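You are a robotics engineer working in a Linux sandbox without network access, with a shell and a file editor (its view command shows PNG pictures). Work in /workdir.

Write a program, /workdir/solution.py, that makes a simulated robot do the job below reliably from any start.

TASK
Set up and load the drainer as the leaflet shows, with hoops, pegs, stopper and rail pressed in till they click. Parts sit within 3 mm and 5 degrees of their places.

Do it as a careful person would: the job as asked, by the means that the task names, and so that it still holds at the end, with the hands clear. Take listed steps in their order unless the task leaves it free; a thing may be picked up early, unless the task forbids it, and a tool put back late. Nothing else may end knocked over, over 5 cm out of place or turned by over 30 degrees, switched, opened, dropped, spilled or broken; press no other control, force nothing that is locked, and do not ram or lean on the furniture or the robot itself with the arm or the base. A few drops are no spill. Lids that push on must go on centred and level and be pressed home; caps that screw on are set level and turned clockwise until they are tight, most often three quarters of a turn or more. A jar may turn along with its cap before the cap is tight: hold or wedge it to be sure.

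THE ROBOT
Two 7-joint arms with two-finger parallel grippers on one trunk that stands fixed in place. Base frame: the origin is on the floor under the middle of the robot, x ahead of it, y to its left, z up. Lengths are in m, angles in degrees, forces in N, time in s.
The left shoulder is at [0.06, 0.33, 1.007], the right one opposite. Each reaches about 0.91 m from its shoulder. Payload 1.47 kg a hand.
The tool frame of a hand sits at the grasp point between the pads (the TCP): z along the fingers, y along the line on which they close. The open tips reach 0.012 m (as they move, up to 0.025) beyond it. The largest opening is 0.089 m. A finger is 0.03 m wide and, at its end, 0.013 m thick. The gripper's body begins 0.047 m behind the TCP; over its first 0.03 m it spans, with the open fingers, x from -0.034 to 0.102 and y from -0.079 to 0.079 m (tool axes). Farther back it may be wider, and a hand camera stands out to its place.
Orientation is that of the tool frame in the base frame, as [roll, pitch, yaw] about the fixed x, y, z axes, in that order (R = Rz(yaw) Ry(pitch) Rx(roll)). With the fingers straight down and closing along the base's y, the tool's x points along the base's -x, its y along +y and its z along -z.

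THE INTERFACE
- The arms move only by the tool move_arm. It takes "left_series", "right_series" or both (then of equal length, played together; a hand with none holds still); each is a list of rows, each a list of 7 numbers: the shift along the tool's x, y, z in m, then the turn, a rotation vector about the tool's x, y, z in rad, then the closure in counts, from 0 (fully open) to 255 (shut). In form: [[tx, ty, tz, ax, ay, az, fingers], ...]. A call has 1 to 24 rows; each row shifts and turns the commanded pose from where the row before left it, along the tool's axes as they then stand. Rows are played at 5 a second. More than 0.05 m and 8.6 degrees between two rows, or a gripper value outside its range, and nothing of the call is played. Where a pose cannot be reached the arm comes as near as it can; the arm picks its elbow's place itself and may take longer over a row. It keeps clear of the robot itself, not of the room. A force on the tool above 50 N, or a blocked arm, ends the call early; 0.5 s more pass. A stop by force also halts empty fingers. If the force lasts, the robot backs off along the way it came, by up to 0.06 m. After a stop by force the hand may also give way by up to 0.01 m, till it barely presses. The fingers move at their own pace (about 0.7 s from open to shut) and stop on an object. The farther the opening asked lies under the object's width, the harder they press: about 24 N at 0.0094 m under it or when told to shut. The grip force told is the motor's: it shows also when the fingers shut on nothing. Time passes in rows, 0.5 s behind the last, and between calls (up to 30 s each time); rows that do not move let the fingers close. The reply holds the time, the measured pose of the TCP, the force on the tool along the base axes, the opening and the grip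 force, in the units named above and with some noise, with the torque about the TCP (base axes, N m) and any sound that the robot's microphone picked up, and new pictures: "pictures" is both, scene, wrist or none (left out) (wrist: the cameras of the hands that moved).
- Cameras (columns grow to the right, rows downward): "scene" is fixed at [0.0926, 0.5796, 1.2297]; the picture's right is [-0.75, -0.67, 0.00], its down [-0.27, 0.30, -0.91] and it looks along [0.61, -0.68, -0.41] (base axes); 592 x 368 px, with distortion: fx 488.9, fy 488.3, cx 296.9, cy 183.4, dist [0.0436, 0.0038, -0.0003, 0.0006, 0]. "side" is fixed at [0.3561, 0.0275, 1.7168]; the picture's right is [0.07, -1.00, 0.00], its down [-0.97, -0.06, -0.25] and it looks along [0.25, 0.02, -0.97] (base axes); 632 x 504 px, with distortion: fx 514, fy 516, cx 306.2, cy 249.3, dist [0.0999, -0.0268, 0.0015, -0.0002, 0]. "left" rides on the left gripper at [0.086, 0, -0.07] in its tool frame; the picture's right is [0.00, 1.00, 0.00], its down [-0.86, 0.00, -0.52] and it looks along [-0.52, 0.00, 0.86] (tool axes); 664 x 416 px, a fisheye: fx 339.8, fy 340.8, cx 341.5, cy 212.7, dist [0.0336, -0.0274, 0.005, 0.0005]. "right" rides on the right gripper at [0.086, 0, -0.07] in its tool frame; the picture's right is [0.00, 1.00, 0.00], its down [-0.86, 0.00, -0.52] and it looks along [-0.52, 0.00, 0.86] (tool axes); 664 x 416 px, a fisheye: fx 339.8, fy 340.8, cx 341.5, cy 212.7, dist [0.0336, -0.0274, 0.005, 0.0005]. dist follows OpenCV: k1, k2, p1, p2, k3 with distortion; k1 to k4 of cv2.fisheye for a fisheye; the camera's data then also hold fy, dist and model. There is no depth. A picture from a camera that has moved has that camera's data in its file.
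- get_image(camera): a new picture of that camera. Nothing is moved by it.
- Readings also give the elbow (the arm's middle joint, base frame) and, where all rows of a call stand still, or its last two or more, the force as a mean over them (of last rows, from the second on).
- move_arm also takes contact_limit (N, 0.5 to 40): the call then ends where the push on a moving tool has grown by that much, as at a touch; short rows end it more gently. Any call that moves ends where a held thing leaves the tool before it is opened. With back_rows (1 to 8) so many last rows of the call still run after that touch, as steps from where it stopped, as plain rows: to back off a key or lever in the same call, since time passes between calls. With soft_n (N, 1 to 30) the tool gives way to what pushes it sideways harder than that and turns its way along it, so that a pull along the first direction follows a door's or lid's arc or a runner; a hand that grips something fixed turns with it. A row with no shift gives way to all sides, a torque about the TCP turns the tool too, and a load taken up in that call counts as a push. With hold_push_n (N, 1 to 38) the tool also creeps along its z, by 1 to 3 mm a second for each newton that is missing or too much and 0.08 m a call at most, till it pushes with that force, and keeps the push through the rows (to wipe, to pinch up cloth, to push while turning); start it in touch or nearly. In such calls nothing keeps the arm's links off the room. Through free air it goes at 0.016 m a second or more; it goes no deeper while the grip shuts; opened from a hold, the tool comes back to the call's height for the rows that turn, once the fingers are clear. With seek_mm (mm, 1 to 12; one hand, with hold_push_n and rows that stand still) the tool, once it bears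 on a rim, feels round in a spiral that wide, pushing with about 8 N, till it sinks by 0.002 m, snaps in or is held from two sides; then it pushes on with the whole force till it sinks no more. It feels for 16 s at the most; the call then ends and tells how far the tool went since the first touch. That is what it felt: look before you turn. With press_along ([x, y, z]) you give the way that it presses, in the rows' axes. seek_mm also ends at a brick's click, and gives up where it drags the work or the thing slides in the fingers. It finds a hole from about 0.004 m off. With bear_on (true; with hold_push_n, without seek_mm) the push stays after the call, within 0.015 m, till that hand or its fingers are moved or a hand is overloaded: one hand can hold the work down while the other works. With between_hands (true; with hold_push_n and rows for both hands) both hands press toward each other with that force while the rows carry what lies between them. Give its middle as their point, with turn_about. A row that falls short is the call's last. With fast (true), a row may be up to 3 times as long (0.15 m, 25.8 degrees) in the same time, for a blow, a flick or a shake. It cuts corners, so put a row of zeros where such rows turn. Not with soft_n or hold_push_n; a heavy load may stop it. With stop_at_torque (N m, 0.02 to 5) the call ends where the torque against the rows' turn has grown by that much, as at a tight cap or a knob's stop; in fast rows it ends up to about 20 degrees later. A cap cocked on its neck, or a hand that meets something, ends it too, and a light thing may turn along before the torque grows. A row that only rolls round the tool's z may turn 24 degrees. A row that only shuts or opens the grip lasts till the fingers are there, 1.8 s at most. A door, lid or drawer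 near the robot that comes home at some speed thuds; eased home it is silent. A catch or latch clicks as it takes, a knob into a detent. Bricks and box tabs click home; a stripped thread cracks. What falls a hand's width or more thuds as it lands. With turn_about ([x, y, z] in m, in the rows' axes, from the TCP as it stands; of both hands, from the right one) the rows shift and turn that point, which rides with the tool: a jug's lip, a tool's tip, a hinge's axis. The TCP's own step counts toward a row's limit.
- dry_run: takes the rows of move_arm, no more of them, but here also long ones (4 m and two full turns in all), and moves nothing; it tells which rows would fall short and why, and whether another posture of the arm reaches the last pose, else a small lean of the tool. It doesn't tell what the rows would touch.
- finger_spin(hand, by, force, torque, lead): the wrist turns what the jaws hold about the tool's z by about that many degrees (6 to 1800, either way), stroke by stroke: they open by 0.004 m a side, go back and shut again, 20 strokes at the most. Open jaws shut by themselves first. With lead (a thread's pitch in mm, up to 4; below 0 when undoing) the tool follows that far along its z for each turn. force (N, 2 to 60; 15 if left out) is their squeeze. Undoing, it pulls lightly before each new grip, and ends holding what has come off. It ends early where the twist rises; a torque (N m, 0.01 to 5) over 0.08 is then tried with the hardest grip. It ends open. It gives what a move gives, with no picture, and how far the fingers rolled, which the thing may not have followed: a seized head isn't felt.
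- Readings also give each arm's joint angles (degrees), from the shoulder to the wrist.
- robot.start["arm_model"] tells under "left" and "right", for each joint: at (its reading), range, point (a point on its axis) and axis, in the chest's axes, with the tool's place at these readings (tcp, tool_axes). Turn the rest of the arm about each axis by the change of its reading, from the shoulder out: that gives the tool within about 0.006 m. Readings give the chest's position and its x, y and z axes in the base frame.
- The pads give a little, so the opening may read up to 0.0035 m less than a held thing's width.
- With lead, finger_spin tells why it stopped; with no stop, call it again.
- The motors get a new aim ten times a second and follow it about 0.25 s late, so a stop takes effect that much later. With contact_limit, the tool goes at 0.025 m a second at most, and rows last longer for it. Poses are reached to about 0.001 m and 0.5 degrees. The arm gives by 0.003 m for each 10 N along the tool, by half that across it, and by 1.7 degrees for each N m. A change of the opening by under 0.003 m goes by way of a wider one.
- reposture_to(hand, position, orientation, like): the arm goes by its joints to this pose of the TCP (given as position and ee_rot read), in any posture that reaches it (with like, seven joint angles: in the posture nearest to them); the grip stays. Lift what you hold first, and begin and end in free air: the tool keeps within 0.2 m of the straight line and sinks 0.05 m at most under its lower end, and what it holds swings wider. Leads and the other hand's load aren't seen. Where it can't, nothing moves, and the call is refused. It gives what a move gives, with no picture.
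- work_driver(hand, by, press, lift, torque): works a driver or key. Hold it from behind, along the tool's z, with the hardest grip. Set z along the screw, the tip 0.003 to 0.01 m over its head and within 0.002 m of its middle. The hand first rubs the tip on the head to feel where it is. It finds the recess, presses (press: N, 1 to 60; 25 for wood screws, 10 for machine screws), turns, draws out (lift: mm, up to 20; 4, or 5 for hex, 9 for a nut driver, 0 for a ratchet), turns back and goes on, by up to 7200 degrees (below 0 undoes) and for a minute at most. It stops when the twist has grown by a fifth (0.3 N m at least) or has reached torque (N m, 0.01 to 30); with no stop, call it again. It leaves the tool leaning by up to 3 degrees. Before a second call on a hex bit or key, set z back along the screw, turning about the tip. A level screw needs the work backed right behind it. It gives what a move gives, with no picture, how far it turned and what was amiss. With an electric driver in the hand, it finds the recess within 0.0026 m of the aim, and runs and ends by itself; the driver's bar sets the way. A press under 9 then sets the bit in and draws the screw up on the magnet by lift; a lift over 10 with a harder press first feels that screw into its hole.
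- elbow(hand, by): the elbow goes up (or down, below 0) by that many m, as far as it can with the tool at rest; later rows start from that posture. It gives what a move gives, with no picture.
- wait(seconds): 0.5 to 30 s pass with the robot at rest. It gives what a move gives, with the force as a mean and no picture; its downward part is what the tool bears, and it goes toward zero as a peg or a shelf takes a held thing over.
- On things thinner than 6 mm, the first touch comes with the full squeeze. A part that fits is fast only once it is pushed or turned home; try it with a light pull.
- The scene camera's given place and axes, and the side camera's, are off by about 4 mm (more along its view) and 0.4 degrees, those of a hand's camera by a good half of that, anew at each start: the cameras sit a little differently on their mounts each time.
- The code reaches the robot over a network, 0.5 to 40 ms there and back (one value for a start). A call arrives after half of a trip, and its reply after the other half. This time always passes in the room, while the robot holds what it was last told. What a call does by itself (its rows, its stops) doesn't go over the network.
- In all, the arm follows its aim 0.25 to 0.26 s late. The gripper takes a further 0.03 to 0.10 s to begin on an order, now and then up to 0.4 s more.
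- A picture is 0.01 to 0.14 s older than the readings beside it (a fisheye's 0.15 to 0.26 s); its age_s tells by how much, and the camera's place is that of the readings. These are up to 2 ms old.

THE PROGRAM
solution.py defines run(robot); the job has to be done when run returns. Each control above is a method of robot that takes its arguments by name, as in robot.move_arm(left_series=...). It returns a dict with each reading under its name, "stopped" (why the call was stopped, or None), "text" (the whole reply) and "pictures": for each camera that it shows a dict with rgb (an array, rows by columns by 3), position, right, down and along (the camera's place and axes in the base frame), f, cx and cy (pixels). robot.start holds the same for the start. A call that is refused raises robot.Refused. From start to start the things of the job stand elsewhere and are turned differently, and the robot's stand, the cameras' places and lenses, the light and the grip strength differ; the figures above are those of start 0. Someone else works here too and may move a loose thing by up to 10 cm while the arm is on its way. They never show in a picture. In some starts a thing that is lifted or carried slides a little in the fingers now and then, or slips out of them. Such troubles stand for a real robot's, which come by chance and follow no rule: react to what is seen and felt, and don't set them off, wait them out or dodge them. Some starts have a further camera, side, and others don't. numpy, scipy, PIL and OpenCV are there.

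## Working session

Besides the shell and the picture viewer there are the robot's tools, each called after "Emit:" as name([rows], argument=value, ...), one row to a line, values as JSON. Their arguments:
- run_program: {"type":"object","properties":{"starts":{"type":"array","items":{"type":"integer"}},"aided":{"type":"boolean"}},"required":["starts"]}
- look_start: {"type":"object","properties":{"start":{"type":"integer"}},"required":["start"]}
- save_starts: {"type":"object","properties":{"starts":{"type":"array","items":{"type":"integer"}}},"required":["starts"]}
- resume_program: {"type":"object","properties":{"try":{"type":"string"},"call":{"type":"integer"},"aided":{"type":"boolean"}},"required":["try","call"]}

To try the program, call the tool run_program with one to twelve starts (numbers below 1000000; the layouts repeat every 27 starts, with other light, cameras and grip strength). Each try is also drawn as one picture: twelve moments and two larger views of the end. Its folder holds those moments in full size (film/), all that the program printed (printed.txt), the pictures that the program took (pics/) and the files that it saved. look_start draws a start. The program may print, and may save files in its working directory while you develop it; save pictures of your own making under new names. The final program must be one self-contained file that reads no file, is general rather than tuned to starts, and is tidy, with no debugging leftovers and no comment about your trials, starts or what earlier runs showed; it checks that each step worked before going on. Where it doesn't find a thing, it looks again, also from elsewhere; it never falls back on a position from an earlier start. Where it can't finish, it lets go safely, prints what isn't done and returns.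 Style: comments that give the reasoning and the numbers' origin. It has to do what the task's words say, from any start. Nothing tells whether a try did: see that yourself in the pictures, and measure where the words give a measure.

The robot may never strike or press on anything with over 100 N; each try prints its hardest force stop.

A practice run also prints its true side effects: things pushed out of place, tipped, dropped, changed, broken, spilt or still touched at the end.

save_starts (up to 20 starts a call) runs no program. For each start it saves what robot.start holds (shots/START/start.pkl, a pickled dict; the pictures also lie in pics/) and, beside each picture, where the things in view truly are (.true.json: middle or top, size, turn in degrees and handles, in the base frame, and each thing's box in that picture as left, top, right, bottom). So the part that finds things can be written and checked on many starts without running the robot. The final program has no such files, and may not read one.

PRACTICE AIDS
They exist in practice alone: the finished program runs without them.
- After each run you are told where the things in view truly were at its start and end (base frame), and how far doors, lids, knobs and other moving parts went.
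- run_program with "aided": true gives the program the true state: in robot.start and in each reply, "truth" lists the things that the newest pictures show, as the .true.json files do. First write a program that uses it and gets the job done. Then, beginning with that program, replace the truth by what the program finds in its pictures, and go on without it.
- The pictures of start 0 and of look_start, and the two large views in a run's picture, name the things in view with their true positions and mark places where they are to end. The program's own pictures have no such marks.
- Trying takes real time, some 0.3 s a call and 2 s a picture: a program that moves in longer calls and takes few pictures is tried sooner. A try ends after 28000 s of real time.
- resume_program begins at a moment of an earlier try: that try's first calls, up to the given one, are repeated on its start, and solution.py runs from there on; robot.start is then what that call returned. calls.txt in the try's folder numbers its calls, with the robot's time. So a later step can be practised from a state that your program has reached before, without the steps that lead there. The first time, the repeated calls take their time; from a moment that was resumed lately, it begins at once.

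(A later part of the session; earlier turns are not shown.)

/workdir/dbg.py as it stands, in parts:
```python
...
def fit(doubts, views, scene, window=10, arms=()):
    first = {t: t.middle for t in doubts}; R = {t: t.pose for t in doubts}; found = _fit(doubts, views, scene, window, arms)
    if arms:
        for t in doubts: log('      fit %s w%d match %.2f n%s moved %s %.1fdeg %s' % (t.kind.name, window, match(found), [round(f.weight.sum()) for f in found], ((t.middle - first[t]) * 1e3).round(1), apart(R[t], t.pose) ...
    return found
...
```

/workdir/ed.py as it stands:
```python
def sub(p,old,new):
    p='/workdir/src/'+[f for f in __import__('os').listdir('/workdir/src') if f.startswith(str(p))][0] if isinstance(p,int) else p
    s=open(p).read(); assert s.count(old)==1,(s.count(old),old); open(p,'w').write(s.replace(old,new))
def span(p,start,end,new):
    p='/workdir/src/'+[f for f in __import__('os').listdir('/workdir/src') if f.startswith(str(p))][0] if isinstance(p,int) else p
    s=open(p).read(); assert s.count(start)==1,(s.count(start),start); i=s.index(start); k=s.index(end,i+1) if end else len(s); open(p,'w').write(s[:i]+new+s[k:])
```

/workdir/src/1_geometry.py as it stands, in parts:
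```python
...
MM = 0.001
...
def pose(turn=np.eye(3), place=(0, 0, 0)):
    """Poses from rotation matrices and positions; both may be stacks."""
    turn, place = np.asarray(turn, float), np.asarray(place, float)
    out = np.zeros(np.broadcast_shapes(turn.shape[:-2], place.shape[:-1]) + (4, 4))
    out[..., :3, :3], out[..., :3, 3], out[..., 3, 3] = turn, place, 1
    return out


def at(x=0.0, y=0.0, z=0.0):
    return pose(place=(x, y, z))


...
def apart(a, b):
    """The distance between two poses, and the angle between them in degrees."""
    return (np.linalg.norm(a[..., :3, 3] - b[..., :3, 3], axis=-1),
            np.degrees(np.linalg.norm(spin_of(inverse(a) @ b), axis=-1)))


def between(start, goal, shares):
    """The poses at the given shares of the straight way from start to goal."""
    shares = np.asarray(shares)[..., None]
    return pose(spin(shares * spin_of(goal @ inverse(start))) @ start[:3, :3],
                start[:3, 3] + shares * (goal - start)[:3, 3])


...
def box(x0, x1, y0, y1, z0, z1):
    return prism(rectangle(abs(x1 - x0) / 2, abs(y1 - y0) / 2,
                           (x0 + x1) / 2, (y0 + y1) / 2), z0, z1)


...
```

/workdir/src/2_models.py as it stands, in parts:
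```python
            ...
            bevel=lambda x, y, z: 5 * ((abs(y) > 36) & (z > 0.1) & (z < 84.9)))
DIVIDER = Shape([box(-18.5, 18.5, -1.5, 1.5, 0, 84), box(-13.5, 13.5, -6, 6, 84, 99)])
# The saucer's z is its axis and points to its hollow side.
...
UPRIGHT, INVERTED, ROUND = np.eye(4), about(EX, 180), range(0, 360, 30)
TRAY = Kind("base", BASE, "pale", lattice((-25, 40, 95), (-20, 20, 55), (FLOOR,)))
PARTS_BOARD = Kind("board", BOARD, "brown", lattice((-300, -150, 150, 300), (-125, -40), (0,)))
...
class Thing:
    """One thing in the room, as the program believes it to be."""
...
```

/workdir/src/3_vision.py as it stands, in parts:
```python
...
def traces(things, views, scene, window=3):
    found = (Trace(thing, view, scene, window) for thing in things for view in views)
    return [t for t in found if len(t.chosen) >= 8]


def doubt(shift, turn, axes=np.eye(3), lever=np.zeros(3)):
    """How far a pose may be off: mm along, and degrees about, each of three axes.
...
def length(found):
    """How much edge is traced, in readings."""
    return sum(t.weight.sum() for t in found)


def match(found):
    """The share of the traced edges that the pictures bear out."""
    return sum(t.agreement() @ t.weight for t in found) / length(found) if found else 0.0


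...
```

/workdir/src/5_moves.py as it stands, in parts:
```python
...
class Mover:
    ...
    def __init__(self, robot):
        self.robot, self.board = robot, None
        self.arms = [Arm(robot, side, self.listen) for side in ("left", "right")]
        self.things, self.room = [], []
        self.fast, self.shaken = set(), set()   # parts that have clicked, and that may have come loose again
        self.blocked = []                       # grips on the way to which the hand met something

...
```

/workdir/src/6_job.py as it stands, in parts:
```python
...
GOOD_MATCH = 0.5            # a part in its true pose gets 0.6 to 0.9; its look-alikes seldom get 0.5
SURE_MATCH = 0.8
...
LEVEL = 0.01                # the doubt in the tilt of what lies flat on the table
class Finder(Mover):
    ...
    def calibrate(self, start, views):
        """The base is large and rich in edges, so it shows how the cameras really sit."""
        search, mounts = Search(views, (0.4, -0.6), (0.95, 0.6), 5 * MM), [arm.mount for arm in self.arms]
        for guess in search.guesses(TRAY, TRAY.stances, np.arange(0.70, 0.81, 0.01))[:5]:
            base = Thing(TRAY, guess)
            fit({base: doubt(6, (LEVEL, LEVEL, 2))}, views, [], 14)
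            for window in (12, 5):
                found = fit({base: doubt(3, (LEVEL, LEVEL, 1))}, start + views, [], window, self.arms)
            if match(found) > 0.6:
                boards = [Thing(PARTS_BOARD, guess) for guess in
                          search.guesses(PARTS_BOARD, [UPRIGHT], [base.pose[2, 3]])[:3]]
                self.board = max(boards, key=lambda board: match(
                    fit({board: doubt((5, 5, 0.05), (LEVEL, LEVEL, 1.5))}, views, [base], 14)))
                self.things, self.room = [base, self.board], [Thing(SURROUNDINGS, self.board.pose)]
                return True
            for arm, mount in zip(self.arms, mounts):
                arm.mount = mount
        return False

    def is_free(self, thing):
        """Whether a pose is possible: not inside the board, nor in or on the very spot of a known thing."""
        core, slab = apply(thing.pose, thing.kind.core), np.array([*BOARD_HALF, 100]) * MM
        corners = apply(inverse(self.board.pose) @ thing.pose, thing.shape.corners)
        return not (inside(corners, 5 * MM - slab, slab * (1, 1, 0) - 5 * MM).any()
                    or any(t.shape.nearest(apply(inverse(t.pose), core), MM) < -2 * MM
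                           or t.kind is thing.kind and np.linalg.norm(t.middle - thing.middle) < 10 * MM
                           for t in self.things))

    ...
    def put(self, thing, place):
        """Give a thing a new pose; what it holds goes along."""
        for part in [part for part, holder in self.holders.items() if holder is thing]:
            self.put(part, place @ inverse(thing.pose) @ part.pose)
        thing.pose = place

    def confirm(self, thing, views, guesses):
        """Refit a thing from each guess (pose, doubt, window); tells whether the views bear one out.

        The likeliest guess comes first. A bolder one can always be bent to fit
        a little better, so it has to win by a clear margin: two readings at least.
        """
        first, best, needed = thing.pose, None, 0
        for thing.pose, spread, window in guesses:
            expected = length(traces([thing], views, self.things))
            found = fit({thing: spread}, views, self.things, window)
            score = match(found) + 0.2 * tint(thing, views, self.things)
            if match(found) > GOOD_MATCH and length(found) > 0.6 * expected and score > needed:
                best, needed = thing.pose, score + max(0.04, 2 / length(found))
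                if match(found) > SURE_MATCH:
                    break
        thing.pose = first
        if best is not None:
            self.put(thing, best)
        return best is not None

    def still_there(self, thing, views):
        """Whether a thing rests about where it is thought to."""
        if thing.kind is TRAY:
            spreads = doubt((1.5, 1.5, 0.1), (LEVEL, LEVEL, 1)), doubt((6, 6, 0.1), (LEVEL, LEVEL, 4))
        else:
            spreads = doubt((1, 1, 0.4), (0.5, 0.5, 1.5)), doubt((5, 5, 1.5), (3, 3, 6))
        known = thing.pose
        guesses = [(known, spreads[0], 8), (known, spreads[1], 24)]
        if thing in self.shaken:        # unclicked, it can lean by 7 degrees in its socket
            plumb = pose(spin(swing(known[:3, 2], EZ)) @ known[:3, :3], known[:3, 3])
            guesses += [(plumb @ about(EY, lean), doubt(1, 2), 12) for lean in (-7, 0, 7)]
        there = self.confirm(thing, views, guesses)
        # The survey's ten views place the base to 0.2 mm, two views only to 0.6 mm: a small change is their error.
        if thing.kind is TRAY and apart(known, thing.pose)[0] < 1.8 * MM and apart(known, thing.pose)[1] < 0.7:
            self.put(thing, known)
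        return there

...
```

```bash
cd /workdir && cat dbg.py && cat rep.py && cat sim.py && cat x6.py
```

```text
# ======== development harness (not part of the final program)
import pickle, time, traceback, os
np.set_printoptions(precision=2, suppress=True, linewidth=220)
LOG = open('log.txt', 'w', buffering=1)
def log(*a): print(*a, file=LOG)
KINDS = {k.name: k for k in (TRAY, PARTS_BOARD, SURROUNDINGS, HOOPS, PEGS, STOPPERS, RAILS, CUPS, DIVIDERS, SAUCERS, GLASSES)}
TRUE = {'drainer base': 'base', 'saucer hoop': 'hoop', 'orange peg': 'peg', 'black drain stopper': 'stopper', 'steel rail': 'rail',
        'hooked cutlery cup': 'cup', 'cup divider': 'divider', 'saucer': 'saucer', 'amber tea glass': 'glass'}
class Enough(Exception): pass
class Spy:
    def __init__(s, robot):
        s.r, s.start, s.Refused, s.n, s.t, s.truth, s.last = robot, robot.start, robot.Refused, 0, 0, None, None
    def __getattr__(s, name):
        def call(**kw):
            s.n += 1
            if s.t > LIMIT: raise Enough()
            try: r = getattr(s.r, name)(**kw)
            except s.Refused as e:
                log('  #%d %s REFUSED %s' % (s.n, name, e)); raise
            s.t = r.get('time_s', s.t); s.last = r
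            if r.get('pictures'): s.truth = r.get('truth')
            h = kw.get('hand') or ('left' if 'left_series' in kw else 'right')
            opt = {k: (np.round(v, 2).tolist()) for k, v in kw.items() if k in ('contact_limit', 'hold_push_n', 'seek_mm', 'soft_n')}
            e = ''
            if name == 'move_arm' and not r['stopped']:
                rows = np.array(kw[h + '_series']); A = functools.reduce(np.matmul, pose(spin(rows[:, 3:6]), rows[:, :3]), JOB[0].arms[h == 'right'].aim)
                e = 'e%s' % ((r[h + '_position'] - A[:3, 3]) * 1e3).round(1)
            stop = r['stopped'] or ''
            if 'changed by as much' in stop: stop = 'TOUCH' + stop.split()[3]
            log('  #%d t%.0f %s n%d %s p%s %s F%s w%.1f %s %s' % (s.n, s.t, h[0] + ('' if name == 'move_arm' else ' ' + name), len(kw.get(h + '_series', ())), ' '.join(k[0] + str(v) for k, v in opt.items()), (np.array(r[h + '_position']) * 1e3).round(1), e,
                np.array(r[h + '_contact_force']).round().astype(int), r[h + '_gripper_width'] * 1e3, stop[:110], ' '.join(l for l in r['text'].splitlines() if l.startswith(('heard', 'note', 'seek')))))
            return r
        return call
def err(job, thing):
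    T = [t for t in (job.robot.truth or []) if TRUE.get(t['name']) == thing.kind.name]
    if not T: return ''
    t = min(T, key=lambda t: np.linalg.norm(thing.middle - t['centre']))
    return 'err%s tilt %.1f/%s' % (((thing.middle - t['centre']) * 1e3).round(1), angle_between(thing.pose[:3, 2], EZ), t.get('tilt', 0))
def state(job):
    ix = lambda t: job.things.index(t) if t in job.things else None
    return dict(n=job.robot.n, things=[(t.kind.name, t.pose) for t in job.things], room=[t.pose for t in job.room],
                holders=[(ix(a), ix(b)) for a, b in job.holders.items()], parts=[ix(s.part) for s in job.steps], fast=[ix(t) for t in job.fast], shaken=[ix(t) for t in job.shaken],
                arms=[dict(mount=a.mount, closure=a.closure, load=ix(a.load), hold=a.hold, gripped=getattr(a, 'gripped', 0), pose=a.pose, aim=a.aim, joints=a.joints, width=a.width) for a in job.arms])
def restore(job, S):
    job.things = [Thing(KINDS[k], p) for k, p in S['things']]; job.room = [Thing(SURROUNDINGS, p) for p in S['room']]
    get = lambda i: None if i is None else job.things[i]
    job.board = (job.all_of(PARTS_BOARD) or [None])[0]; job.holders = {get(a): get(b) for a, b in S['holders'] if a is not None and b is not None}
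    for s, i in zip(job.steps, S['parts']): s.part = get(i)
    job.fast = {get(i) for i in S.get('fast', [i for i in S['parts'] if i is not None and get(i).kind in CLICKING])}; job.shaken = {get(i) for i in S.get('shaken', [])}
    for a, d in zip(job.arms, S['arms']): a.__dict__.update(d); a.load = get(d['load'])
def wrap(cls, name, before=None, after=None):
    old = getattr(cls, name)
    def new(s, *a, **k):
        if before: before(s, *a)
        t0 = time.process_time(); r = old(s, *a, **k)
        if after: after(s, r, time.process_time() - t0, *a)
        return r
    setattr(cls, name, new)
def _look(job, views, dt, *arms):
    pickle.dump(dict(state=state(job), truth=job.robot.truth, views=[(v.arm.side, cv2.imencode('.png', job.robot.last['pictures'][v.arm.side]['rgb'])[1]) for v in views]),
                open('look%03d.pkl' % job.robot.n, 'wb'))
wrap(Mover, 'look', after=_look)
def _conf(job, r, dt, thing, views, guesses):
    if views and job.robot.n > 0 and thing in job.things:
        F = traces([thing], views, job.things)
        log('      %s %s match %.2f tint %.2f n%s moved %s %.1fdeg %s cpu %.1f' % ('fit' if r else 'NOFIT', thing.kind.name, match(F), tint(thing, views, job.things), [round(f.weight.sum()) for f in F], ((thing.middle - apply(guesses[0][0], thing.shape.middle)) * 1e3).round(1), apart(guesses[0][0], thing.pose)[1], err(job, thing), dt))
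wrap(Finder, 'confirm', after=_conf)
_fit = fit
def fit(doubts, views, scene, window=10, arms=()):
    first = {t: t.middle for t in doubts}; R = {t: t.pose for t in doubts}; found = _fit(doubts, views, scene, window, arms)
    if arms:
        for t in doubts: log('      fit %s w%d match %.2f n%s moved %s %.1fdeg %s' % (t.kind.name, window, match(found), [round(f.weight.sum()) for f in found], ((t.middle - first[t]) * 1e3).round(1), apart(R[t], t.pose)[1], err(JOB[0], t)))
    return found
VERBOSE, JOB = [True], [None]
def quiet(*a): VERBOSE[0] = False
def loud(job, r, dt, *a):
    VERBOSE[0] = True
    if isinstance(r, list):
        for t in r: log('   found', t.kind.name, (t.middle * 1e3).round(1), err(job, t), 'cpu %.1f' % dt)
        if not r: log('   no', a[0].name, 'cpu %.1f' % dt)
def _admit(job, r, dt, cands, views, count):
    log('   admit', cands[0][1].kind.name if cands else '', np.sort([m for m, t in cands])[::-1][:5], *['%s %s' % ((t.middle * 1e3).round(1), err(job, t)) for t in r])
wrap(Finder, 'admit', after=_admit)
def _do(job, step):
    pickle.dump(state(job), open('state%03d.pkl' % job.robot.n, 'wb')); log('== step', job.steps.index(step), step.kind.name, 'call', job.robot.n, 't%.0f' % job.robot.t)
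wrap(Job, 'do', _do)
wrap(Job, 'fetch', lambda job, thing, g: log('   fetch %s %s cost %.1f w%.0f+%.0f z%s x%s' % (thing.kind.name, g.arm.side, g.cost, g.width * 1e3, g.spare * 1e3, (thing.pose @ inverse(g.hold))[:3, 2], (thing.pose @ inverse(g.hold))[:3, 0])))
def _off(job, arm, step):
    goal, axes = job.goal_of(step); return ((arm.load.pose - arm.load.twin_of(goal))[:3, 3] @ axes * 1e3).round(1)
for _n in ('aim', 'land', 'sink'): wrap(Job, _n, after=lambda job, r, dt, arm, step, *a, _n=_n: log('   ' + _n, step.kind.name, r if _n != 'sink' else '', _off(job, arm, step)))
def _loc(job, r, dt, step, views):
    d, a = step.part.misfit(job.goal_of(step)[0]); log('   locate', step.kind.name, r, '%.1f mm %.1f deg' % (d * 1e3, a))
wrap(Job, 'locate', after=_loc)
wrap(Job, 'review', lambda job: log('== review'))
wrap(Job, 'watch', after=lambda job, r, dt, arm, *a: log('   watch', (job.other(arm).pose @ job.other(arm).mount)[:3, 3] - arm.load.middle, 'cpu %.1f' % dt))
wrap(Mover, 'suspects', after=lambda job, r, dt: log('   suspects', [(t.kind.name, (t.middle * 1e3).round()) for t in r]))
wrap(Mover, 'plan', after=lambda job, r, dt, t, *a: dt > 4 and log('   plan', t.kind.name, r and round(r.cost, 1), 'cpu %.0f' % dt))
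wrap(Job, 'press', after=lambda job, r, dt, *a: log('   press', r))
_print = print
def print(*a, **k):
    _print(*a, **k)
    if 'file' not in k: _print('>>', *a, file=LOG)
_run = run
_init = Job.__init__
def _new_init(job, robot):
    JOB[0] = job
    if RESUME:
        now = robot.start; robot.start = pickle.load(open(RESUME[0] + '/start.pkl', 'rb')); _init(job, robot)
        S = pickle.load(open(RESUME[0] + '/state%03d.pkl' % RESUME[1], 'rb')); restore(job, S); robot.n = S['n']
        for a, d in zip(job.arms, S['arms']): a.read(now); a.aim = d.get('aim', a.pose)
        job.survey = lambda: None
    else: _init(job, robot)
    only = ONLY
    if PER: only = PER[min(PER, key=lambda k: np.abs(np.array(k) - robot.start['left_position']).sum())]
    if only: job.steps[:] = [job.steps[i] for i in only]
    pickle.dump(robot.start, open('start.pkl', 'wb'))
Job.__init__ = _new_init
def run(robot):
    try: _run(Spy(robot))
    except Enough: log('ENOUGH')
    except Exception:
        log(traceback.format_exc()); raise
    log('cpu %.0f' % time.process_time())
from dev import *
np.set_printoptions(precision=2,suppress=True,linewidth=220)
KINDS = {k.name: k for k in (TRAY, PARTS_BOARD, SURROUNDINGS, HOOPS, PEGS, STOPPERS, RAILS, CUPS, DIVIDERS, SAUCERS, GLASSES)}
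_d=open('/workdir/dbg.py').read(); exec(_d[_d.index('def restore'):_d.index('def wrap')])
class R0:
    class Refused(Exception): pass
def load(run,n,job=None):
    run=glob.glob('/workdir/runs/'+run+'*')[0] if not os.path.isdir('/workdir/runs/'+run) else '/workdir/runs/'+run
    if job is None:
        r=R0(); r.start=pickle.load(open(run+'/start.pkl','rb')); job=Job(r)
    f=run+'/look%03d.pkl'%n
    if not os.path.exists(f):
        restore(job,pickle.load(open(run+'/state%03d.pkl'%n,'rb'))); return job,[],None
    d=pickle.load(open(f,'rb')); restore(job,d['state'])
    V=[]
    for side,png in d['views']:
        rgb=cv2.imdecode(png,1); v=View(rgb,job.arms[side=='right'],job.hands()); v.rgb=rgb; V.append(v)
    return job,V,d['truth']
def looks(run): return sorted(int(f.split('look')[-1][:-4]) for f in glob.glob('/workdir/runs/'+run+'/look*.pkl'))
def overlay(view,found,k=2,gain=1.0,crop=None):
    im=cv2.resize(np.clip(view.rgb*gain,0,255).astype(np.uint8),None,fx=k,fy=k,interpolation=cv2.INTER_CUBIC)
    for t in found:
        if t.view is not view: continue
        for p,a in zip(t.pixels,t.agreement()):
            q=np.round((p+0.5)*k-0.5).astype(int); cv2.circle(im,tuple(q),1 if k>=2 else 0,(0,255,0) if a>0.5 else (255,0,255),-1)
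    if crop is not None:
        c=np.clip(view.project(crop[0]).astype(int),crop[1],(664-crop[1],416-crop[1])); im=im[(c[1]-crop[1])*k:(c[1]+crop[1])*k,(c[0]-crop[1])*k:(c[0]+crop[1])*k]
    return im
def truly(thing,truth):
    T=[t for t in true_things(truth or []) if t.kind is thing.kind]
    return min(T,key=lambda t:np.linalg.norm(t.middle-thing.middle)) if T else None
if __name__=='__main__':
    ims=[]
    for a in sys.argv[2:]:
        j,V,tr=load(sys.argv[1],int(a))
        F=traces([t for t in j.things if t is not j.board],V,j.things)
        ims+=[overlay(v,F,1 if len(sys.argv)>4 else 2) for v in V]
    save('a.png',tile(ims,3 if len(sys.argv)>4 else 2))
def views_of(run,ns,last=None):
    job,_,_=load(run,last or ns[-1]); mounts=[a.mount for a in job.arms]; V=[]
    for n in ns:
        _,v,tr=load(run,n,job); V+=v
    load(run,last or ns[-1],job)
    return job,V
def survey_of(run):
    L=looks(run); job,V=views_of(run,L[:8],L[8]); return job,V
"""Kinematic stand-in for the robot: checks that plans exist and how long they take."""
from dev import *
import json
np.set_printoptions(precision=2,suppress=True,linewidth=200)
def layout(s):
    T=[]
    for f in glob.glob(f'/workdir/shots/{s}/pics/*.true.json'):
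        d=json.load(open(f)); T+=d if isinstance(d,list) else d['things']
    S=true_things(T)
    if not any(t.kind is PARTS_BOARD for t in S):
        y=[t for t in S if t.kind is RAILS][0].c[1]+0.185; b=Thing(PARTS_BOARD,at(0.656,y,0.752)@about(EZ,-90)); S.append(b)
    b=[t for t in S if t.kind is PARTS_BOARD][0]; b.pose=at(*b.pose[:2,3],0.752)@about(EZ,-90)
    return S
class Fake:
    class Refused(Exception): pass
    def __init__(s,n):
        s.start=pickle.load(open(f'/workdir/shots/{n}/start.pkl','rb')); s.k={h:Arm(s,h,lambda r:0) for h in('left','right')}; s.t=0; s.rep=0; s.job=None; s.worst=1
        for a in s.k.values(): a.pose=a.forward(a.joints)[0]
    def reply(s,stop=None,text=''):
        r=dict(stopped=stop,text=text,pictures=s.start['pictures'])
        for h,a in s.k.items():
            r[h+'_position']=a.pose[:3,3]; r[h+'_ee_rot']=Rotation.from_matrix(a.pose[:3,:3]).as_euler('xyz',degrees=True); r[h+'_joint angles']=np.degrees(a.joints); r[h+'_gripper_width']=a.width
        return r
    def move_arm(s,pictures=None,contact_limit=None,**kw):
        text=''; stop=None
        for h,a in s.k.items():
            rows=kw.get(h+'_series')
            if rows is None: continue
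            assert len(rows)<=24
            for r in rows:
                assert np.linalg.norm(r[:3])<=0.05 and np.degrees(np.linalg.norm(r[3:6]))<=8.6,r
                if contact_limit==13: text='heard: snap'; break
                if contact_limit in(2.5,2) and s.left(h)<0.0005: stop='touch'; break
                a.pose=a.pose@pose(spin(r[3:6]),r[:3]); a.joints,ok=a.solve(a.pose,a.joints,5); s.t+=0.2
                if not ok or (a.joints<a.limits[:,0]).any() or (a.joints>a.limits[:,1]).any(): print('   !! short',h,np.degrees(a.joints).round(),a.pose[:3,3],a.pose[:3,2],[f.name for f in __import__('traceback').extract_stack()][3:-2])
                s.z=getattr(s,'z',0)+r[2]
                A=s.job.arms[h=='right']
                if A.load: A.load.pose=a.pose@A.hold
                s.worst=min(s.worst,a.distance_to(s.k['left' if h=='right' else 'right'],a.joints))
            a.width=s.w if r[6]==255 else 0.0888-0.000349*r[6]
        s.t+=0.5
        return s.reply(stop,text)
    def left(s,h): A=s.job.arms[h=="right"]; return s.job.height_left(A,s.job.cur) if "lay_down" not in [f.name for f in __import__("traceback").extract_stack()] else apply(A.load.pose,A.load.shape.corners)[:,2].min()-0.752
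    def reposture_to(s,hand,position,orientation,like):
        a=s.k[hand]; a.pose=pose(Rotation.from_euler('xyz',orientation,degrees=True).as_matrix(),position); a.joints,ok=a.solve(a.pose,np.radians(like),20); s.t+=5; s.rep+=1
        if not ok or np.isinf(a.strain(a.joints)): print('   !! reposture',np.degrees(a.joints),ok)
        return s.reply()
class SJ(Job):
    def calibrate(s,a,b):
        s.things=layout(s.n); s.board=s.all_of(PARTS_BOARD)[0]; s.room=[Thing(SURROUNDINGS,s.board.pose)]; return True
    def candidates(s,*a): return []
    def confirm(s,*a): return True
    def audit(s,*a): pass
    def aim(s,arm,step,aside): s.cur=step; s.told(arm); return Job.aim(s,arm,step,aside)
    def fetch(s,thing,grip):
        s.robot.w=grip.width; Job.fetch(s,thing,grip); a=grip.arm
        s.note='%s %s cost %.1f w%.0f+%.0f tool z%s x%s q%s'%(thing.kind.name,a.side,grip.cost,grip.width*1e3,grip.spare*1e3,a.pose[:3,2],a.pose[:3,0],np.degrees(a.joints).round().astype(int))
    def find_in_hand(s,*a): return True
    def told(s,arm):
        lookers=s.arms; o=s.other(arm); ray=(o.pose@o.mount)[:3,3]-arm.load.middle
        if V: print('  ',s.note,'-> z',arm.pose[:3,2],'x',arm.pose[:3,0],np.degrees(arm.joints).round().astype(int),'obs',len(lookers),ray,'%.2f'%abs(unit(ray)@arm.pose[:3,1]),'t%.0f'%s.robot.t,'rep',s.robot.rep)
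        s.costs.append(s.note.split()[0][:3]+s.note.split()[1][0].upper()+s.note.split()[3]+('' if len(lookers)==2 else '!'))
    def check(s,step,views): step.part.pose=s.holder_of(step).pose@step.place
if __name__=='__main__':
    V=len(sys.argv)==2
    for n in map(int,sys.argv[1:]):
        t0=time.time(); r=Fake(n); j=SJ(r); r.job=j; j.n=n; j.costs=[]
        try: j.work(); j.finish()
        except Trouble as e: print('TROUBLE',e)
        print(n,'done',sum(bool(s.part) for s in j.steps),'t %.0f rep %d cpu %.0f arms %.3f'%(r.t,r.rep,time.time()-t0,r.worst),*j.costs,flush=True)
def truth_of(job,*names):
    return [(t['name'][-5:],np.round(np.array(t['centre'])*1e3).astype(int).tolist(),t.get('tilt')) for t in (job.robot.truth or []) if t['name'] in names]
def FT(job,arm,axes,n=4):
    arm.command(np.zeros((n,6))); r=job.robot.last; s=arm.side
    return 'F%s T%s'%((np.array(r[s+'_contact_force'])@axes).round(1),(np.array(r[s+'_torque'])@axes).round(2))
def left_pick(job,step):
    L,R=job.arms; thing=job.all_of(step.kind)[0]; goal,axes=job.goal_of(step)
    for k in range(4):
        job.arms=[L]; job.other=lambda a:R if a is L else L
        grip=job.plan(thing,goal@step.kind.twins,axes@step.entry[0]); job.arms=[L,R]
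        try:
            if grip and grip.cost<4+k: job.fetch(thing,grip); return job.carry(L,goal@step.kind.twins,axes@step.entry[0])
            job.move_aside(thing,np.array([job.board.pose@at(0.17,-0.03,0)@about(EZ,h)@step.kind.stances[0] for h in (0,-15,15)]))
        except Trouble as e: log('>>',e)
def foot_tool(job):
    seat,axes=job.goal_of(job.steps[0])
    return seat@at(6*MM,0,15.7*MM)@about(EY,25)@DOWN@at(x=7*MM,z=-tip_reach(0))
def foot(job,R,rail):
    tool=foot_tool(job); axes=job.goal_of(job.steps[0])[1]; near=tool@at(z=-0.008)
    d=-(np.cos(np.radians(20))*EZ+np.sin(np.radians(20))*axes[:,0])
    for k in range(5):
        R.feel(near); R.steady(near,np.eye(3)/MM)
        R.play(line(R.aim,shifted(R.aim,0.03*d),2.5*MM),contact_limit=18)
        R.move(line(R.aim,R.aim@at(z=-0.010),0.004))
        if rail in job.fast: break
    log('## foot',k+1,rail in job.fast)
    if rail not in job.fast: raise Enough()

def hang(job,L,step,gap,limit):
    goal,axes=job.goal_of(step); final=L.load.twin_of(goal)@inverse(L.hold); G=axes/(0.35*MM,1*MM,1.2*MM)
    off=lambda:((L.pose-final)[:3,3]@axes*1e3).round(1)
    rail=job.steps[0].part; stage='ok'
    for o in step.entry[1:]@axes.T: L.feel(shifted(final,o+2*MM*EZ))
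    L.steady(shifted(final,16*MM*EZ),G); o0=off()
    if rail not in job.fast: stage='ENTER'
    opt=dict(contact_limit=3) if limit else {}
    L.play(shifted(L.aim,-(o0[2]-gap-0.25)*MM*EZ)[None],**opt); o1=off()
    if stage=='ok' and rail not in job.fast: stage='DESCENT'
    for k in range(3):
        if off()[2]-0.25>gap+0.5: L.play(shifted(L.aim,-(off()[2]-gap-0.25)*MM*EZ)[None])
    o2=off()
    if stage=='ok' and rail not in job.fast: stage='STEP'
    L.let_go(L.width+SPARE_TO_LEAVE)
    if stage=='ok' and rail not in job.fast: stage='RELEASE'
    log('## cup',gap,limit,stage,o0,o1,o2)
    return final
def work(job):
    job.survey(); L,R=job.arms
    while not job.steps[0].part:
        try: job.recover(1); job.do(job.steps[0])
        except Trouble as e: log('>>',e)
    step=job.steps[1]; rail=job.steps[0].part
    goal,axes=job.goal_of(step); X=axes[:,0]
    tool=foot_tool(job); P,S=R.postures(tool); close=shifted(tool@at(z=-0.015),0.02*X+0.01*EZ); out=shifted(close,0.13*X+0.08*EZ)
    def reset(final,h):
        if rail in job.fast: return
        up=shifted(final,h*EZ); away=shifted(final,(h+0.02)*EZ-0.14*X)
        L.move(np.concatenate([line(L.aim,up,0.015),line(up,away)])); R.move(line(R.aim,close))
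        foot(job,R,rail); R.move(line(R.aim,out))
    if job.board.pose[1,3]>0.07:
        left_pick(job,step); cup=L.load
        job.travel(R,out,P[np.argmin(S)]); R.jaws(0)
        for n in range(200):
            job.measure(L,step,[L,R]); hold=L.hold
            final=hang(job,L,step,(0.3,0.8,1.5)[n%3],n%2)
            if rail not in job.fast:
                L.jaws(0.075); L.move(line(L.aim,shifted(final,-7*MM*X),0.004))
            else: L.feel(final)
            L.jaws(0); L.take(cup,hold)
            L.move(line(L.aim,shifted(final,2*MM*EZ),0.004)); L.move(line(L.aim,shifted(final,0.02*EZ),0.006))
            reset(final,0.04); L.move(line(L.aim,shifted(final,step.entry[0]@axes.T)))
    arm=None
    while not arm:
        try: arm=job.pick_up(step)
        except Trouble as e: log('>>',e)
    cup=arm.load; job.carry(arm,goal[None],axes@step.entry[0]); job.measure(arm,step,job.watch(arm)); hang(job,arm,step,0.5,1); job.leave(arm)
    job.holders[cup]=rail; step.part=cup
    if rail not in job.fast: job.reseat(job.steps[0])
    step=job.steps[2]; left_pick(job,step); div=L.load
    for n in range(200):
        job.measure(L,step,job.watch(L,job.goal_of(step)[1][:,1]) if n==0 else [L,R]); hold=L.hold; w=L.width
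        if n==0: seen=R.pose,R.joints
        goal,A=job.goal_of(step); final=div.twin_of(goal)@inverse(hold); Z=A[:,2]
        off=lambda:((L.pose-final)[:3,3]@A*1e3).round(1)
        mode=('drop','light','firm')[n%3]; stage='ok'
        L.feel(shifted(final,87*MM*Z)); L.steady(shifted(final,81*MM*Z),A/(0.6*MM,0.3*MM,1.2*MM)); o0=off()
        hit=L.play(shifted(L.aim,-13*MM*Z)[None],contact_limit=2); o1=off()
        if rail not in job.fast: stage='ENTRY'
        if hit and o1[2]>72: stage='MISS'
        else:
            if mode=='light': L.gripped-=0.003; L.jaws(w-0.0015); log('## light',w,L.width,job.robot.last['left_grasp_force'])
            if mode!='drop':
                hit=L.play(line(L.aim,shifted(L.aim,-(o1[2]-(12 if mode=='light' else 3))*MM*Z),0.03),contact_limit=2)
                if stage=='ok' and rail not in job.fast: stage='DESCENT'
            o2=off(); L.let_go(w+SPARE_TO_LEAVE)
            if stage=='ok' and rail not in job.fast: stage='RELEASE'
        log('## div',mode,stage,hit,o0,o1,off(),'close',L.pose[:3,1].round(1))
        if stage!='MISS':
            job.leave(L)
        else: L.move(line(L.aim,shifted(final,0.11*Z),0.01))
        if rail not in job.fast:
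            L.move(line(L.aim,shifted(L.aim,0.03*EZ-0.14*X))); job.travel(R,close,P[np.argmin(S)]); R.jaws(0); foot(job,R,rail); R.move(line(R.aim,out)); job.travel(R,*seen)
            job.put(cup,job.goal_of(job.steps[1])[0]@at(z=0.085)@about(EY,-1.5)@at(z=-0.085))
        if stage!='MISS':
            L.move(line(L.aim,hover_over(final))); div.pose=job.goal_of(step)[0]
            V=job.look(L,R); job.still_there(cup,V); div.pose=div.twin_of(job.goal_of(step)[0]); log('##',truth_of(job,'cup divider','hooked cutlery cup'))
            final=div.pose@inverse(hold); Z=cup.pose[:3,2]
            L.feel(final@at(z=-0.02)); L.feel(final); L.jaws(0); L.take(div,hold)
            L.move(line(L.aim,shifted(final,0.105*Z),0.015))
            log('## pulled',rail in job.fast)
            if rail not in job.fast:
                L.move(line(L.aim,shifted(L.aim,0.01*EZ-0.14*X))); job.travel(R,close,P[np.argmin(S)]); R.jaws(0); foot(job,R,rail); R.move(line(R.aim,out)); job.travel(R,*seen)
                job.put(cup,job.goal_of(job.steps[1])[0]@at(z=0.085)@about(EY,-1.5)@at(z=-0.085))
        L.move(line(L.aim,shifted(final,0.1*EZ)))
Job.work=work; Job.finish=lambda job:0
```

```bash
cd /workdir && cat > e1.py <<'EOF'
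from ed import *
# 1 board
span(6,"                boards = [Thing(PARTS_BOARD, guess) for guess in","                self.things, self.room =","                self.board = self.find_board(search, base)\n")
sub(6,"    def is_free(self, thing):",'''    def find_board(self, search, base):
        """Its holders stand in a row, so a fit may settle beside the truth: it is tried shifted along the row too."""
        def best(guesses, spread):
            boards = [Thing(PARTS_BOARD, guess) for guess in guesses]
            return max(boards, key=lambda board: match(fit({board: spread}, search.views, [base], 14)))

        guesses = search.guesses(PARTS_BOARD, [UPRIGHT], [base.pose[2, 3]])
        board = best(guesses[:3], doubt((5, 5, 0.05), (LEVEL, LEVEL, 1.5)))
        for shifts in (range(-30, 31, 10), [0]):
            board = best([board.pose @ at(x=shift * MM) for shift in shifts],
                         doubt((5, 1, 0.05), (LEVEL, LEVEL, 0.2), board.pose[:3, :3]))
        return board

    def is_free(self, thing):''')
# 2 divider bevel
sub(2,"box(-13.5, 13.5, -6, 6, 84, 99)])","box(-13.5, 13.5, -6, 6, 84, 99)],\n                bevel=lambda x, y, z: np.where(z > 83.9, 2, 1.2))")
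# 6 base
span(6,"        # The survey's ten views place the base","        return there",'''        if there and thing.kind is TRAY:
            # The survey places the base to 0.2 mm, 250 readings to 0.6 mm and 0.25 degrees. A change within
            # three times that is mostly their error, but a press can shove it a little: a share is taken over.
            readings, (distance, angle) = length(traces([thing], views, self.things)), apart(known, thing.pose)
            if max(distance / (1.8 * MM), angle / 0.7) < np.sqrt(250 / readings):
                self.put(thing, between(known, thing.pose, readings / (readings + 500)))
''')
# 7 confirm
span(6,"            if match(found) > GOOD_MATCH and length(found) > 0.6 * expected and score > needed:","        thing.pose = first\n",'''            if length(found) > 0.6 * expected and score > needed:
                needed = score + max(0.04, 2 / length(found))
                best = thing.pose if match(found) > GOOD_MATCH else best
                if match(found) > SURE_MATCH:
                    break
''')
EOF
python3 e1.py && cat t38.py && cat t41.py && cat dev.py | head -70 && ls runs | tail -8
```

```text
from rep import *
import re
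cases=[('036_start9',218,'MISS'),('036_start9',290,'in,pop'),('036_start12',235,'MISS'),('036_start12',295,'MISS'),('036_start12',350,'in'),('036_start19',283,'in'),('036_start22',227,'MISS'),('036_start22',337,'in')]
for run,call,res in cases:
    n=[l for l in looks(run) if l<call][-1]
    L=open('runs/%s/log.txt'%run).read().splitlines()
    i=[k for k,l in enumerate(L) if l.startswith('  #%d '%n)][0]; j=next(k for k in range(i,len(L)) if 'sink divider' in L[k])
    offs=[np.array(re.search(r'\[(.*)\]',L[k]).group(1).split(),float) for k in range(i,j+1) if 'aim divider' in L[k] or 'sink divider' in L[k]]
    job,V,tr=load(run,n); step=job.steps[8]; arm=[a for a in job.arms if a.load][0]; div=arm.load
    job.find_in_hand(arm,V); job.check_holders(step,V); cup=job.steps[7].part
    d0,c0=div.pose,cup.pose; A=c0[:3,:3]
    print(run,n,res,'aimed y %.1f..%.1f'%(offs[0][1],offs[1][1]))
    own=[v for v in V if v.arm is arm]; obs=[v for v in V if v.arm is not arm]
    for name,views in (('both',V),('own',own),('obs',obs)):
        div.pose,cup.pose=d0,c0
        for k in range(2):
            F=fit({div:doubt(1,1),cup:doubt(1,1)},views,job.things,6)
        ends=np.array([[-18.5,0,0],[18.5,0,0]])*MM; ribs=np.array([[-24,0,80],[13,0,80]])*MM
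        if (d0[:3,0]@A[:,0])<0: ends=ends[::-1]
        dd=(apply(div.pose,ends)-apply(d0,ends))@A*1e3; dc=(apply(cup.pose,ribs)-apply(c0,ribs))@A*1e3
        print('   %-5s div y %s z %.1f x %.1f | cup y %s z %.1f x %.1f | rel y %s x %.1f'%(name,dd[:,1].round(1),dd[:,2].mean(),dd[:,0].mean(),dc[:,1].round(1),dc[:,2].mean(),dc[:,0].mean(),(dd-dc)[:,1].round(1),(dd-dc)[:,0].mean()),'m %.2f'%match(F))
from rep import *
import re
exec(open('t38.py').read().split('for run,call')[0].split('import re')[1])
NEW=Shape([box(-18.5,18.5,-1.5,1.5,0,84),box(-13.5,13.5,-6,6,84,99)],bevel=lambda x,y,z: np.where(z>83.9,2,1.2))
old=Trace.find_peaks
def find_peaks(self,window):
    old(self,window)
    if COL and self.thing.kind is DIVIDERS:
        T=self.view.tints[...,self.thing.kind.colour].astype(np.float32)/255
        t=np.maximum(*[sample(T,self.pixels[:,None]+(self.offsets+s)[...,None]*self.normal[:,None]) for s in (-1.5,1.5)])
        t=(t+0.03)*(self.strength>0); self.strength=self.strength*np.minimum(1,3*t/np.maximum(t.max(1,keepdims=True),1e-3))
Trace.find_peaks=find_peaks
for run,call,res in cases:
    n=[l for l in looks(run) if l<call][-1]; COL=False
    L=open('runs/%s/log.txt'%run).read().splitlines()
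    i=[k for k,l in enumerate(L) if l.startswith('  #%d '%n)][0]; j=next(k for k in range(i,len(L)) if 'sink divider' in L[k])
    offs=[np.array(re.search(r'\[(.*)\]',L[k]).group(1).split(),float) for k in range(i,j+1) if 'aim divider' in L[k] or 'sink divider' in L[k]]
    job,V,tr=load(run,n); step=job.steps[8]; arm=[a for a in job.arms if a.load][0]; div=arm.load; prior=div.pose
    job.find_in_hand(arm,V); job.check_holders(step,V); cup=job.steps[7].part
    d0,c0=div.pose,cup.pose; A=c0[:3,:3]
    print(run,n,res,'aimed y %.1f..%.1f x %.1f..%.1f'%(offs[0][1],offs[1][1],offs[0][0],offs[1][0]))
    own=[v for v in V if v.arm is arm]; obs=[v for v in V if v.arm is not arm]; div.shape=NEW
    axes=arm.pose[:3,:3]; lever=div.middle-(arm.pose@at(z=0.015))[:3,3]
    for COL in (False,True):
      for name,views in (('both',V),('own',own),('obs',obs)):
        div.pose,cup.pose=prior,c0
        for sp,w in ((doubt((2,0.2,2),(0.3,3,0.3),axes,lever),18),(doubt((1,0.2,1),(0.3,1,0.3),axes,lever),6)): F=fit({div:sp},views,job.things,w)
        ends=np.array([[-18.5,0,0],[18.5,0,0]])*MM
        if (d0[:3,0]@A[:,0])<0: ends=ends[::-1]
        dd=(apply(div.pose,ends)-apply(d0,ends))@A*1e3
        print('   %-4s y %4.1f z %4.1f x %4.1f m %.2f'%(name,dd[:,1].mean(),dd[:,2].mean(),dd[:,0].mean(),match(F)),end=' |')
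      print()
import sys,glob,pickle,time,types,os
import numpy as np, cv2
def build(extra=''):
    src=''.join(open(f).read() for f in sorted(glob.glob('/workdir/src/[0-9]_*.py')))
    return src+extra
exec(compile(build(),'sol','exec'))
def save(name,rgb): cv2.imwrite('/workdir/v/'+name,np.ascontiguousarray(np.clip(rgb,0,255).astype(np.uint8)[...,::-1]))
class FArm:
    def __init__(s,n): s.name=n; s.mount=np.eye(4)
class FThing:
    def __init__(s,name,shape,pose_): s.name,s.shape,s.pose=name,shape,pose_
    @property
    def middle(s): return apply(s.pose,s.shape.middle)
SH={'drainer base':BASE,'brown parts board':BOARD,'saucer hoop':HOOP,'orange peg':PEG,'black drain stopper':STOPPER,'steel rail':RAIL,'hooked cutlery cup':CUP,'cup divider':DIVIDER,'saucer':SAUCER,'amber tea glass':GLASS}
KD={n:[k for k in (TRAY,PARTS_BOARD,HOOPS,PEGS,STOPPERS,RAILS,CUPS,DIVIDERS,SAUCERS,GLASSES) if k.shape is sh][0] for n,sh in SH.items()}
def true_pose(t):
    sh=SH[t['name']]; tilt=t.get('tilt',0); T=about(EZ,t['yaw'])
    if t['name']=='cup divider': T=T@about(EX,tilt)
    elif t['name']=='saucer': T=T@about(EY,tilt)
    T=shifted(T,np.array(t['centre'])-apply(T,sh.middle))
    return T
def true_things(tr):
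    out=[]
    for t in tr:
        if t['name'] in SH and not any(o.name==t['name'] and np.linalg.norm(o.c-t['centre'])<0.01 for o in out):
            o=Thing(KD[t['name']],true_pose(t)); o.name=t['name']; o.c=np.array(t['centre']); o.t=t; out.append(o)
    return out
def load_survey(f):
    d=pickle.load(open(f,'rb')); arms={h:FArm(h) for h in('left','right')}
    V=[]
    for i,v in enumerate(d['views']):
        a=arms[v['hand']]; a.pose=pose(v['R'],v['p']); c=v['pic']
        if i<2: a.mount=inverse(a.pose)@pose(spin(spin_of(np.column_stack([c[k] for k in('right','down','along')]))),c['position'])
        V.append(View(c,a,[(hand_shape(round(v['w']*1000)),a.pose)]))
    return d,arms,V
def overlay(view,found,k=2,gain=1.0):
    im=cv2.resize(np.clip(view.lens['rgb']*gain,0,255).astype(np.uint8),None,fx=k,fy=k,interpolation=cv2.INTER_CUBIC)
    for t in found:
        if t.view is not view: continue
        for p,a in zip(t.pixels,t.agreement()):
            q=np.round((p+0.5)*k-0.5).astype(int); cv2.circle(im,tuple(q),0 if k<4 else 1,(0,255,0) if a>0.5 else (255,0,255),-1)
    return im
def tile(ims,cols):
    h=max(i.shape[0] for i in ims); w=max(i.shape[1] for i in ims); rows=-(-len(ims)//cols); out=np.zeros((rows*h,cols*w,3),np.uint8)
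    for n,i in enumerate(ims): out[n//cols*h:n//cols*h+i.shape[0],n%cols*w:n%cols*w+i.shape[1]]=i
    return out

def edge_stats(data,shape,round_=False):
    """data: list of traces of that shape. Displacement of each edge line, in the part's frame (mm)."""
    from collections import defaultdict
    G=defaultdict(list)
    for t in data:
        k=np.argmax(t.strength*np.exp(-0.5*(t.offsets/1.5)**2),1); i=np.arange(len(k)); o=t.offsets[i,k]; w=(t.strength*np.exp(-0.5*(t.offsets/2.0)**2))[i,k]
        sl=t.slope@t.thing.pose[:3,:3]*MM
        for c,oo,ww,s_,tw in zip(t.chosen,o,w,sl,t.weight):
            p=shape.points[c]*1000; a=shape.along[c]
            if round_:
                r=np.hypot(*p[:2]); key=('side',round(p[2]/20)*20) if shape.smooth[c] else ('r%.1f'%r if 0 else 'r%d'%round(r),'z%.1f'%p[2]); J=[s_[:2]@p[:2]/r,s_[2]]
            else:
                ax=np.argmax(np.abs(a))
                if abs(a[ax])<0.999: continue
                oth=[j for j in range(3) if j!=ax]; key=tuple('%s%.1f'%('xyz'[j],p[j]) for j in oth); J=s_[oth]
            G[key].append((*J,oo,ww,tw))
    for key in sorted(G,key=str):
        A=np.array(G[key]); w=A[:,3]*A[:,4]
        if A[:,4].sum()<15: continue
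        H=(A[:,:2].T*w)@A[:,:2]+np.eye(2)*0.02*w.sum(); x=np.linalg.solve(H,(A[:,:2].T*w)@A[:,2])
        print('   ',key,'n %d seen %.2f'%(A[:,4].sum(),w.sum()/A[:,4].sum()),x.round(2),'sd',np.sqrt(np.diag(np.linalg.inv(H))*w.sum()).round(1))
035_start10
035_start14
035_start17
035_start18
036_start12
036_start19
036_start22
036_start9
```

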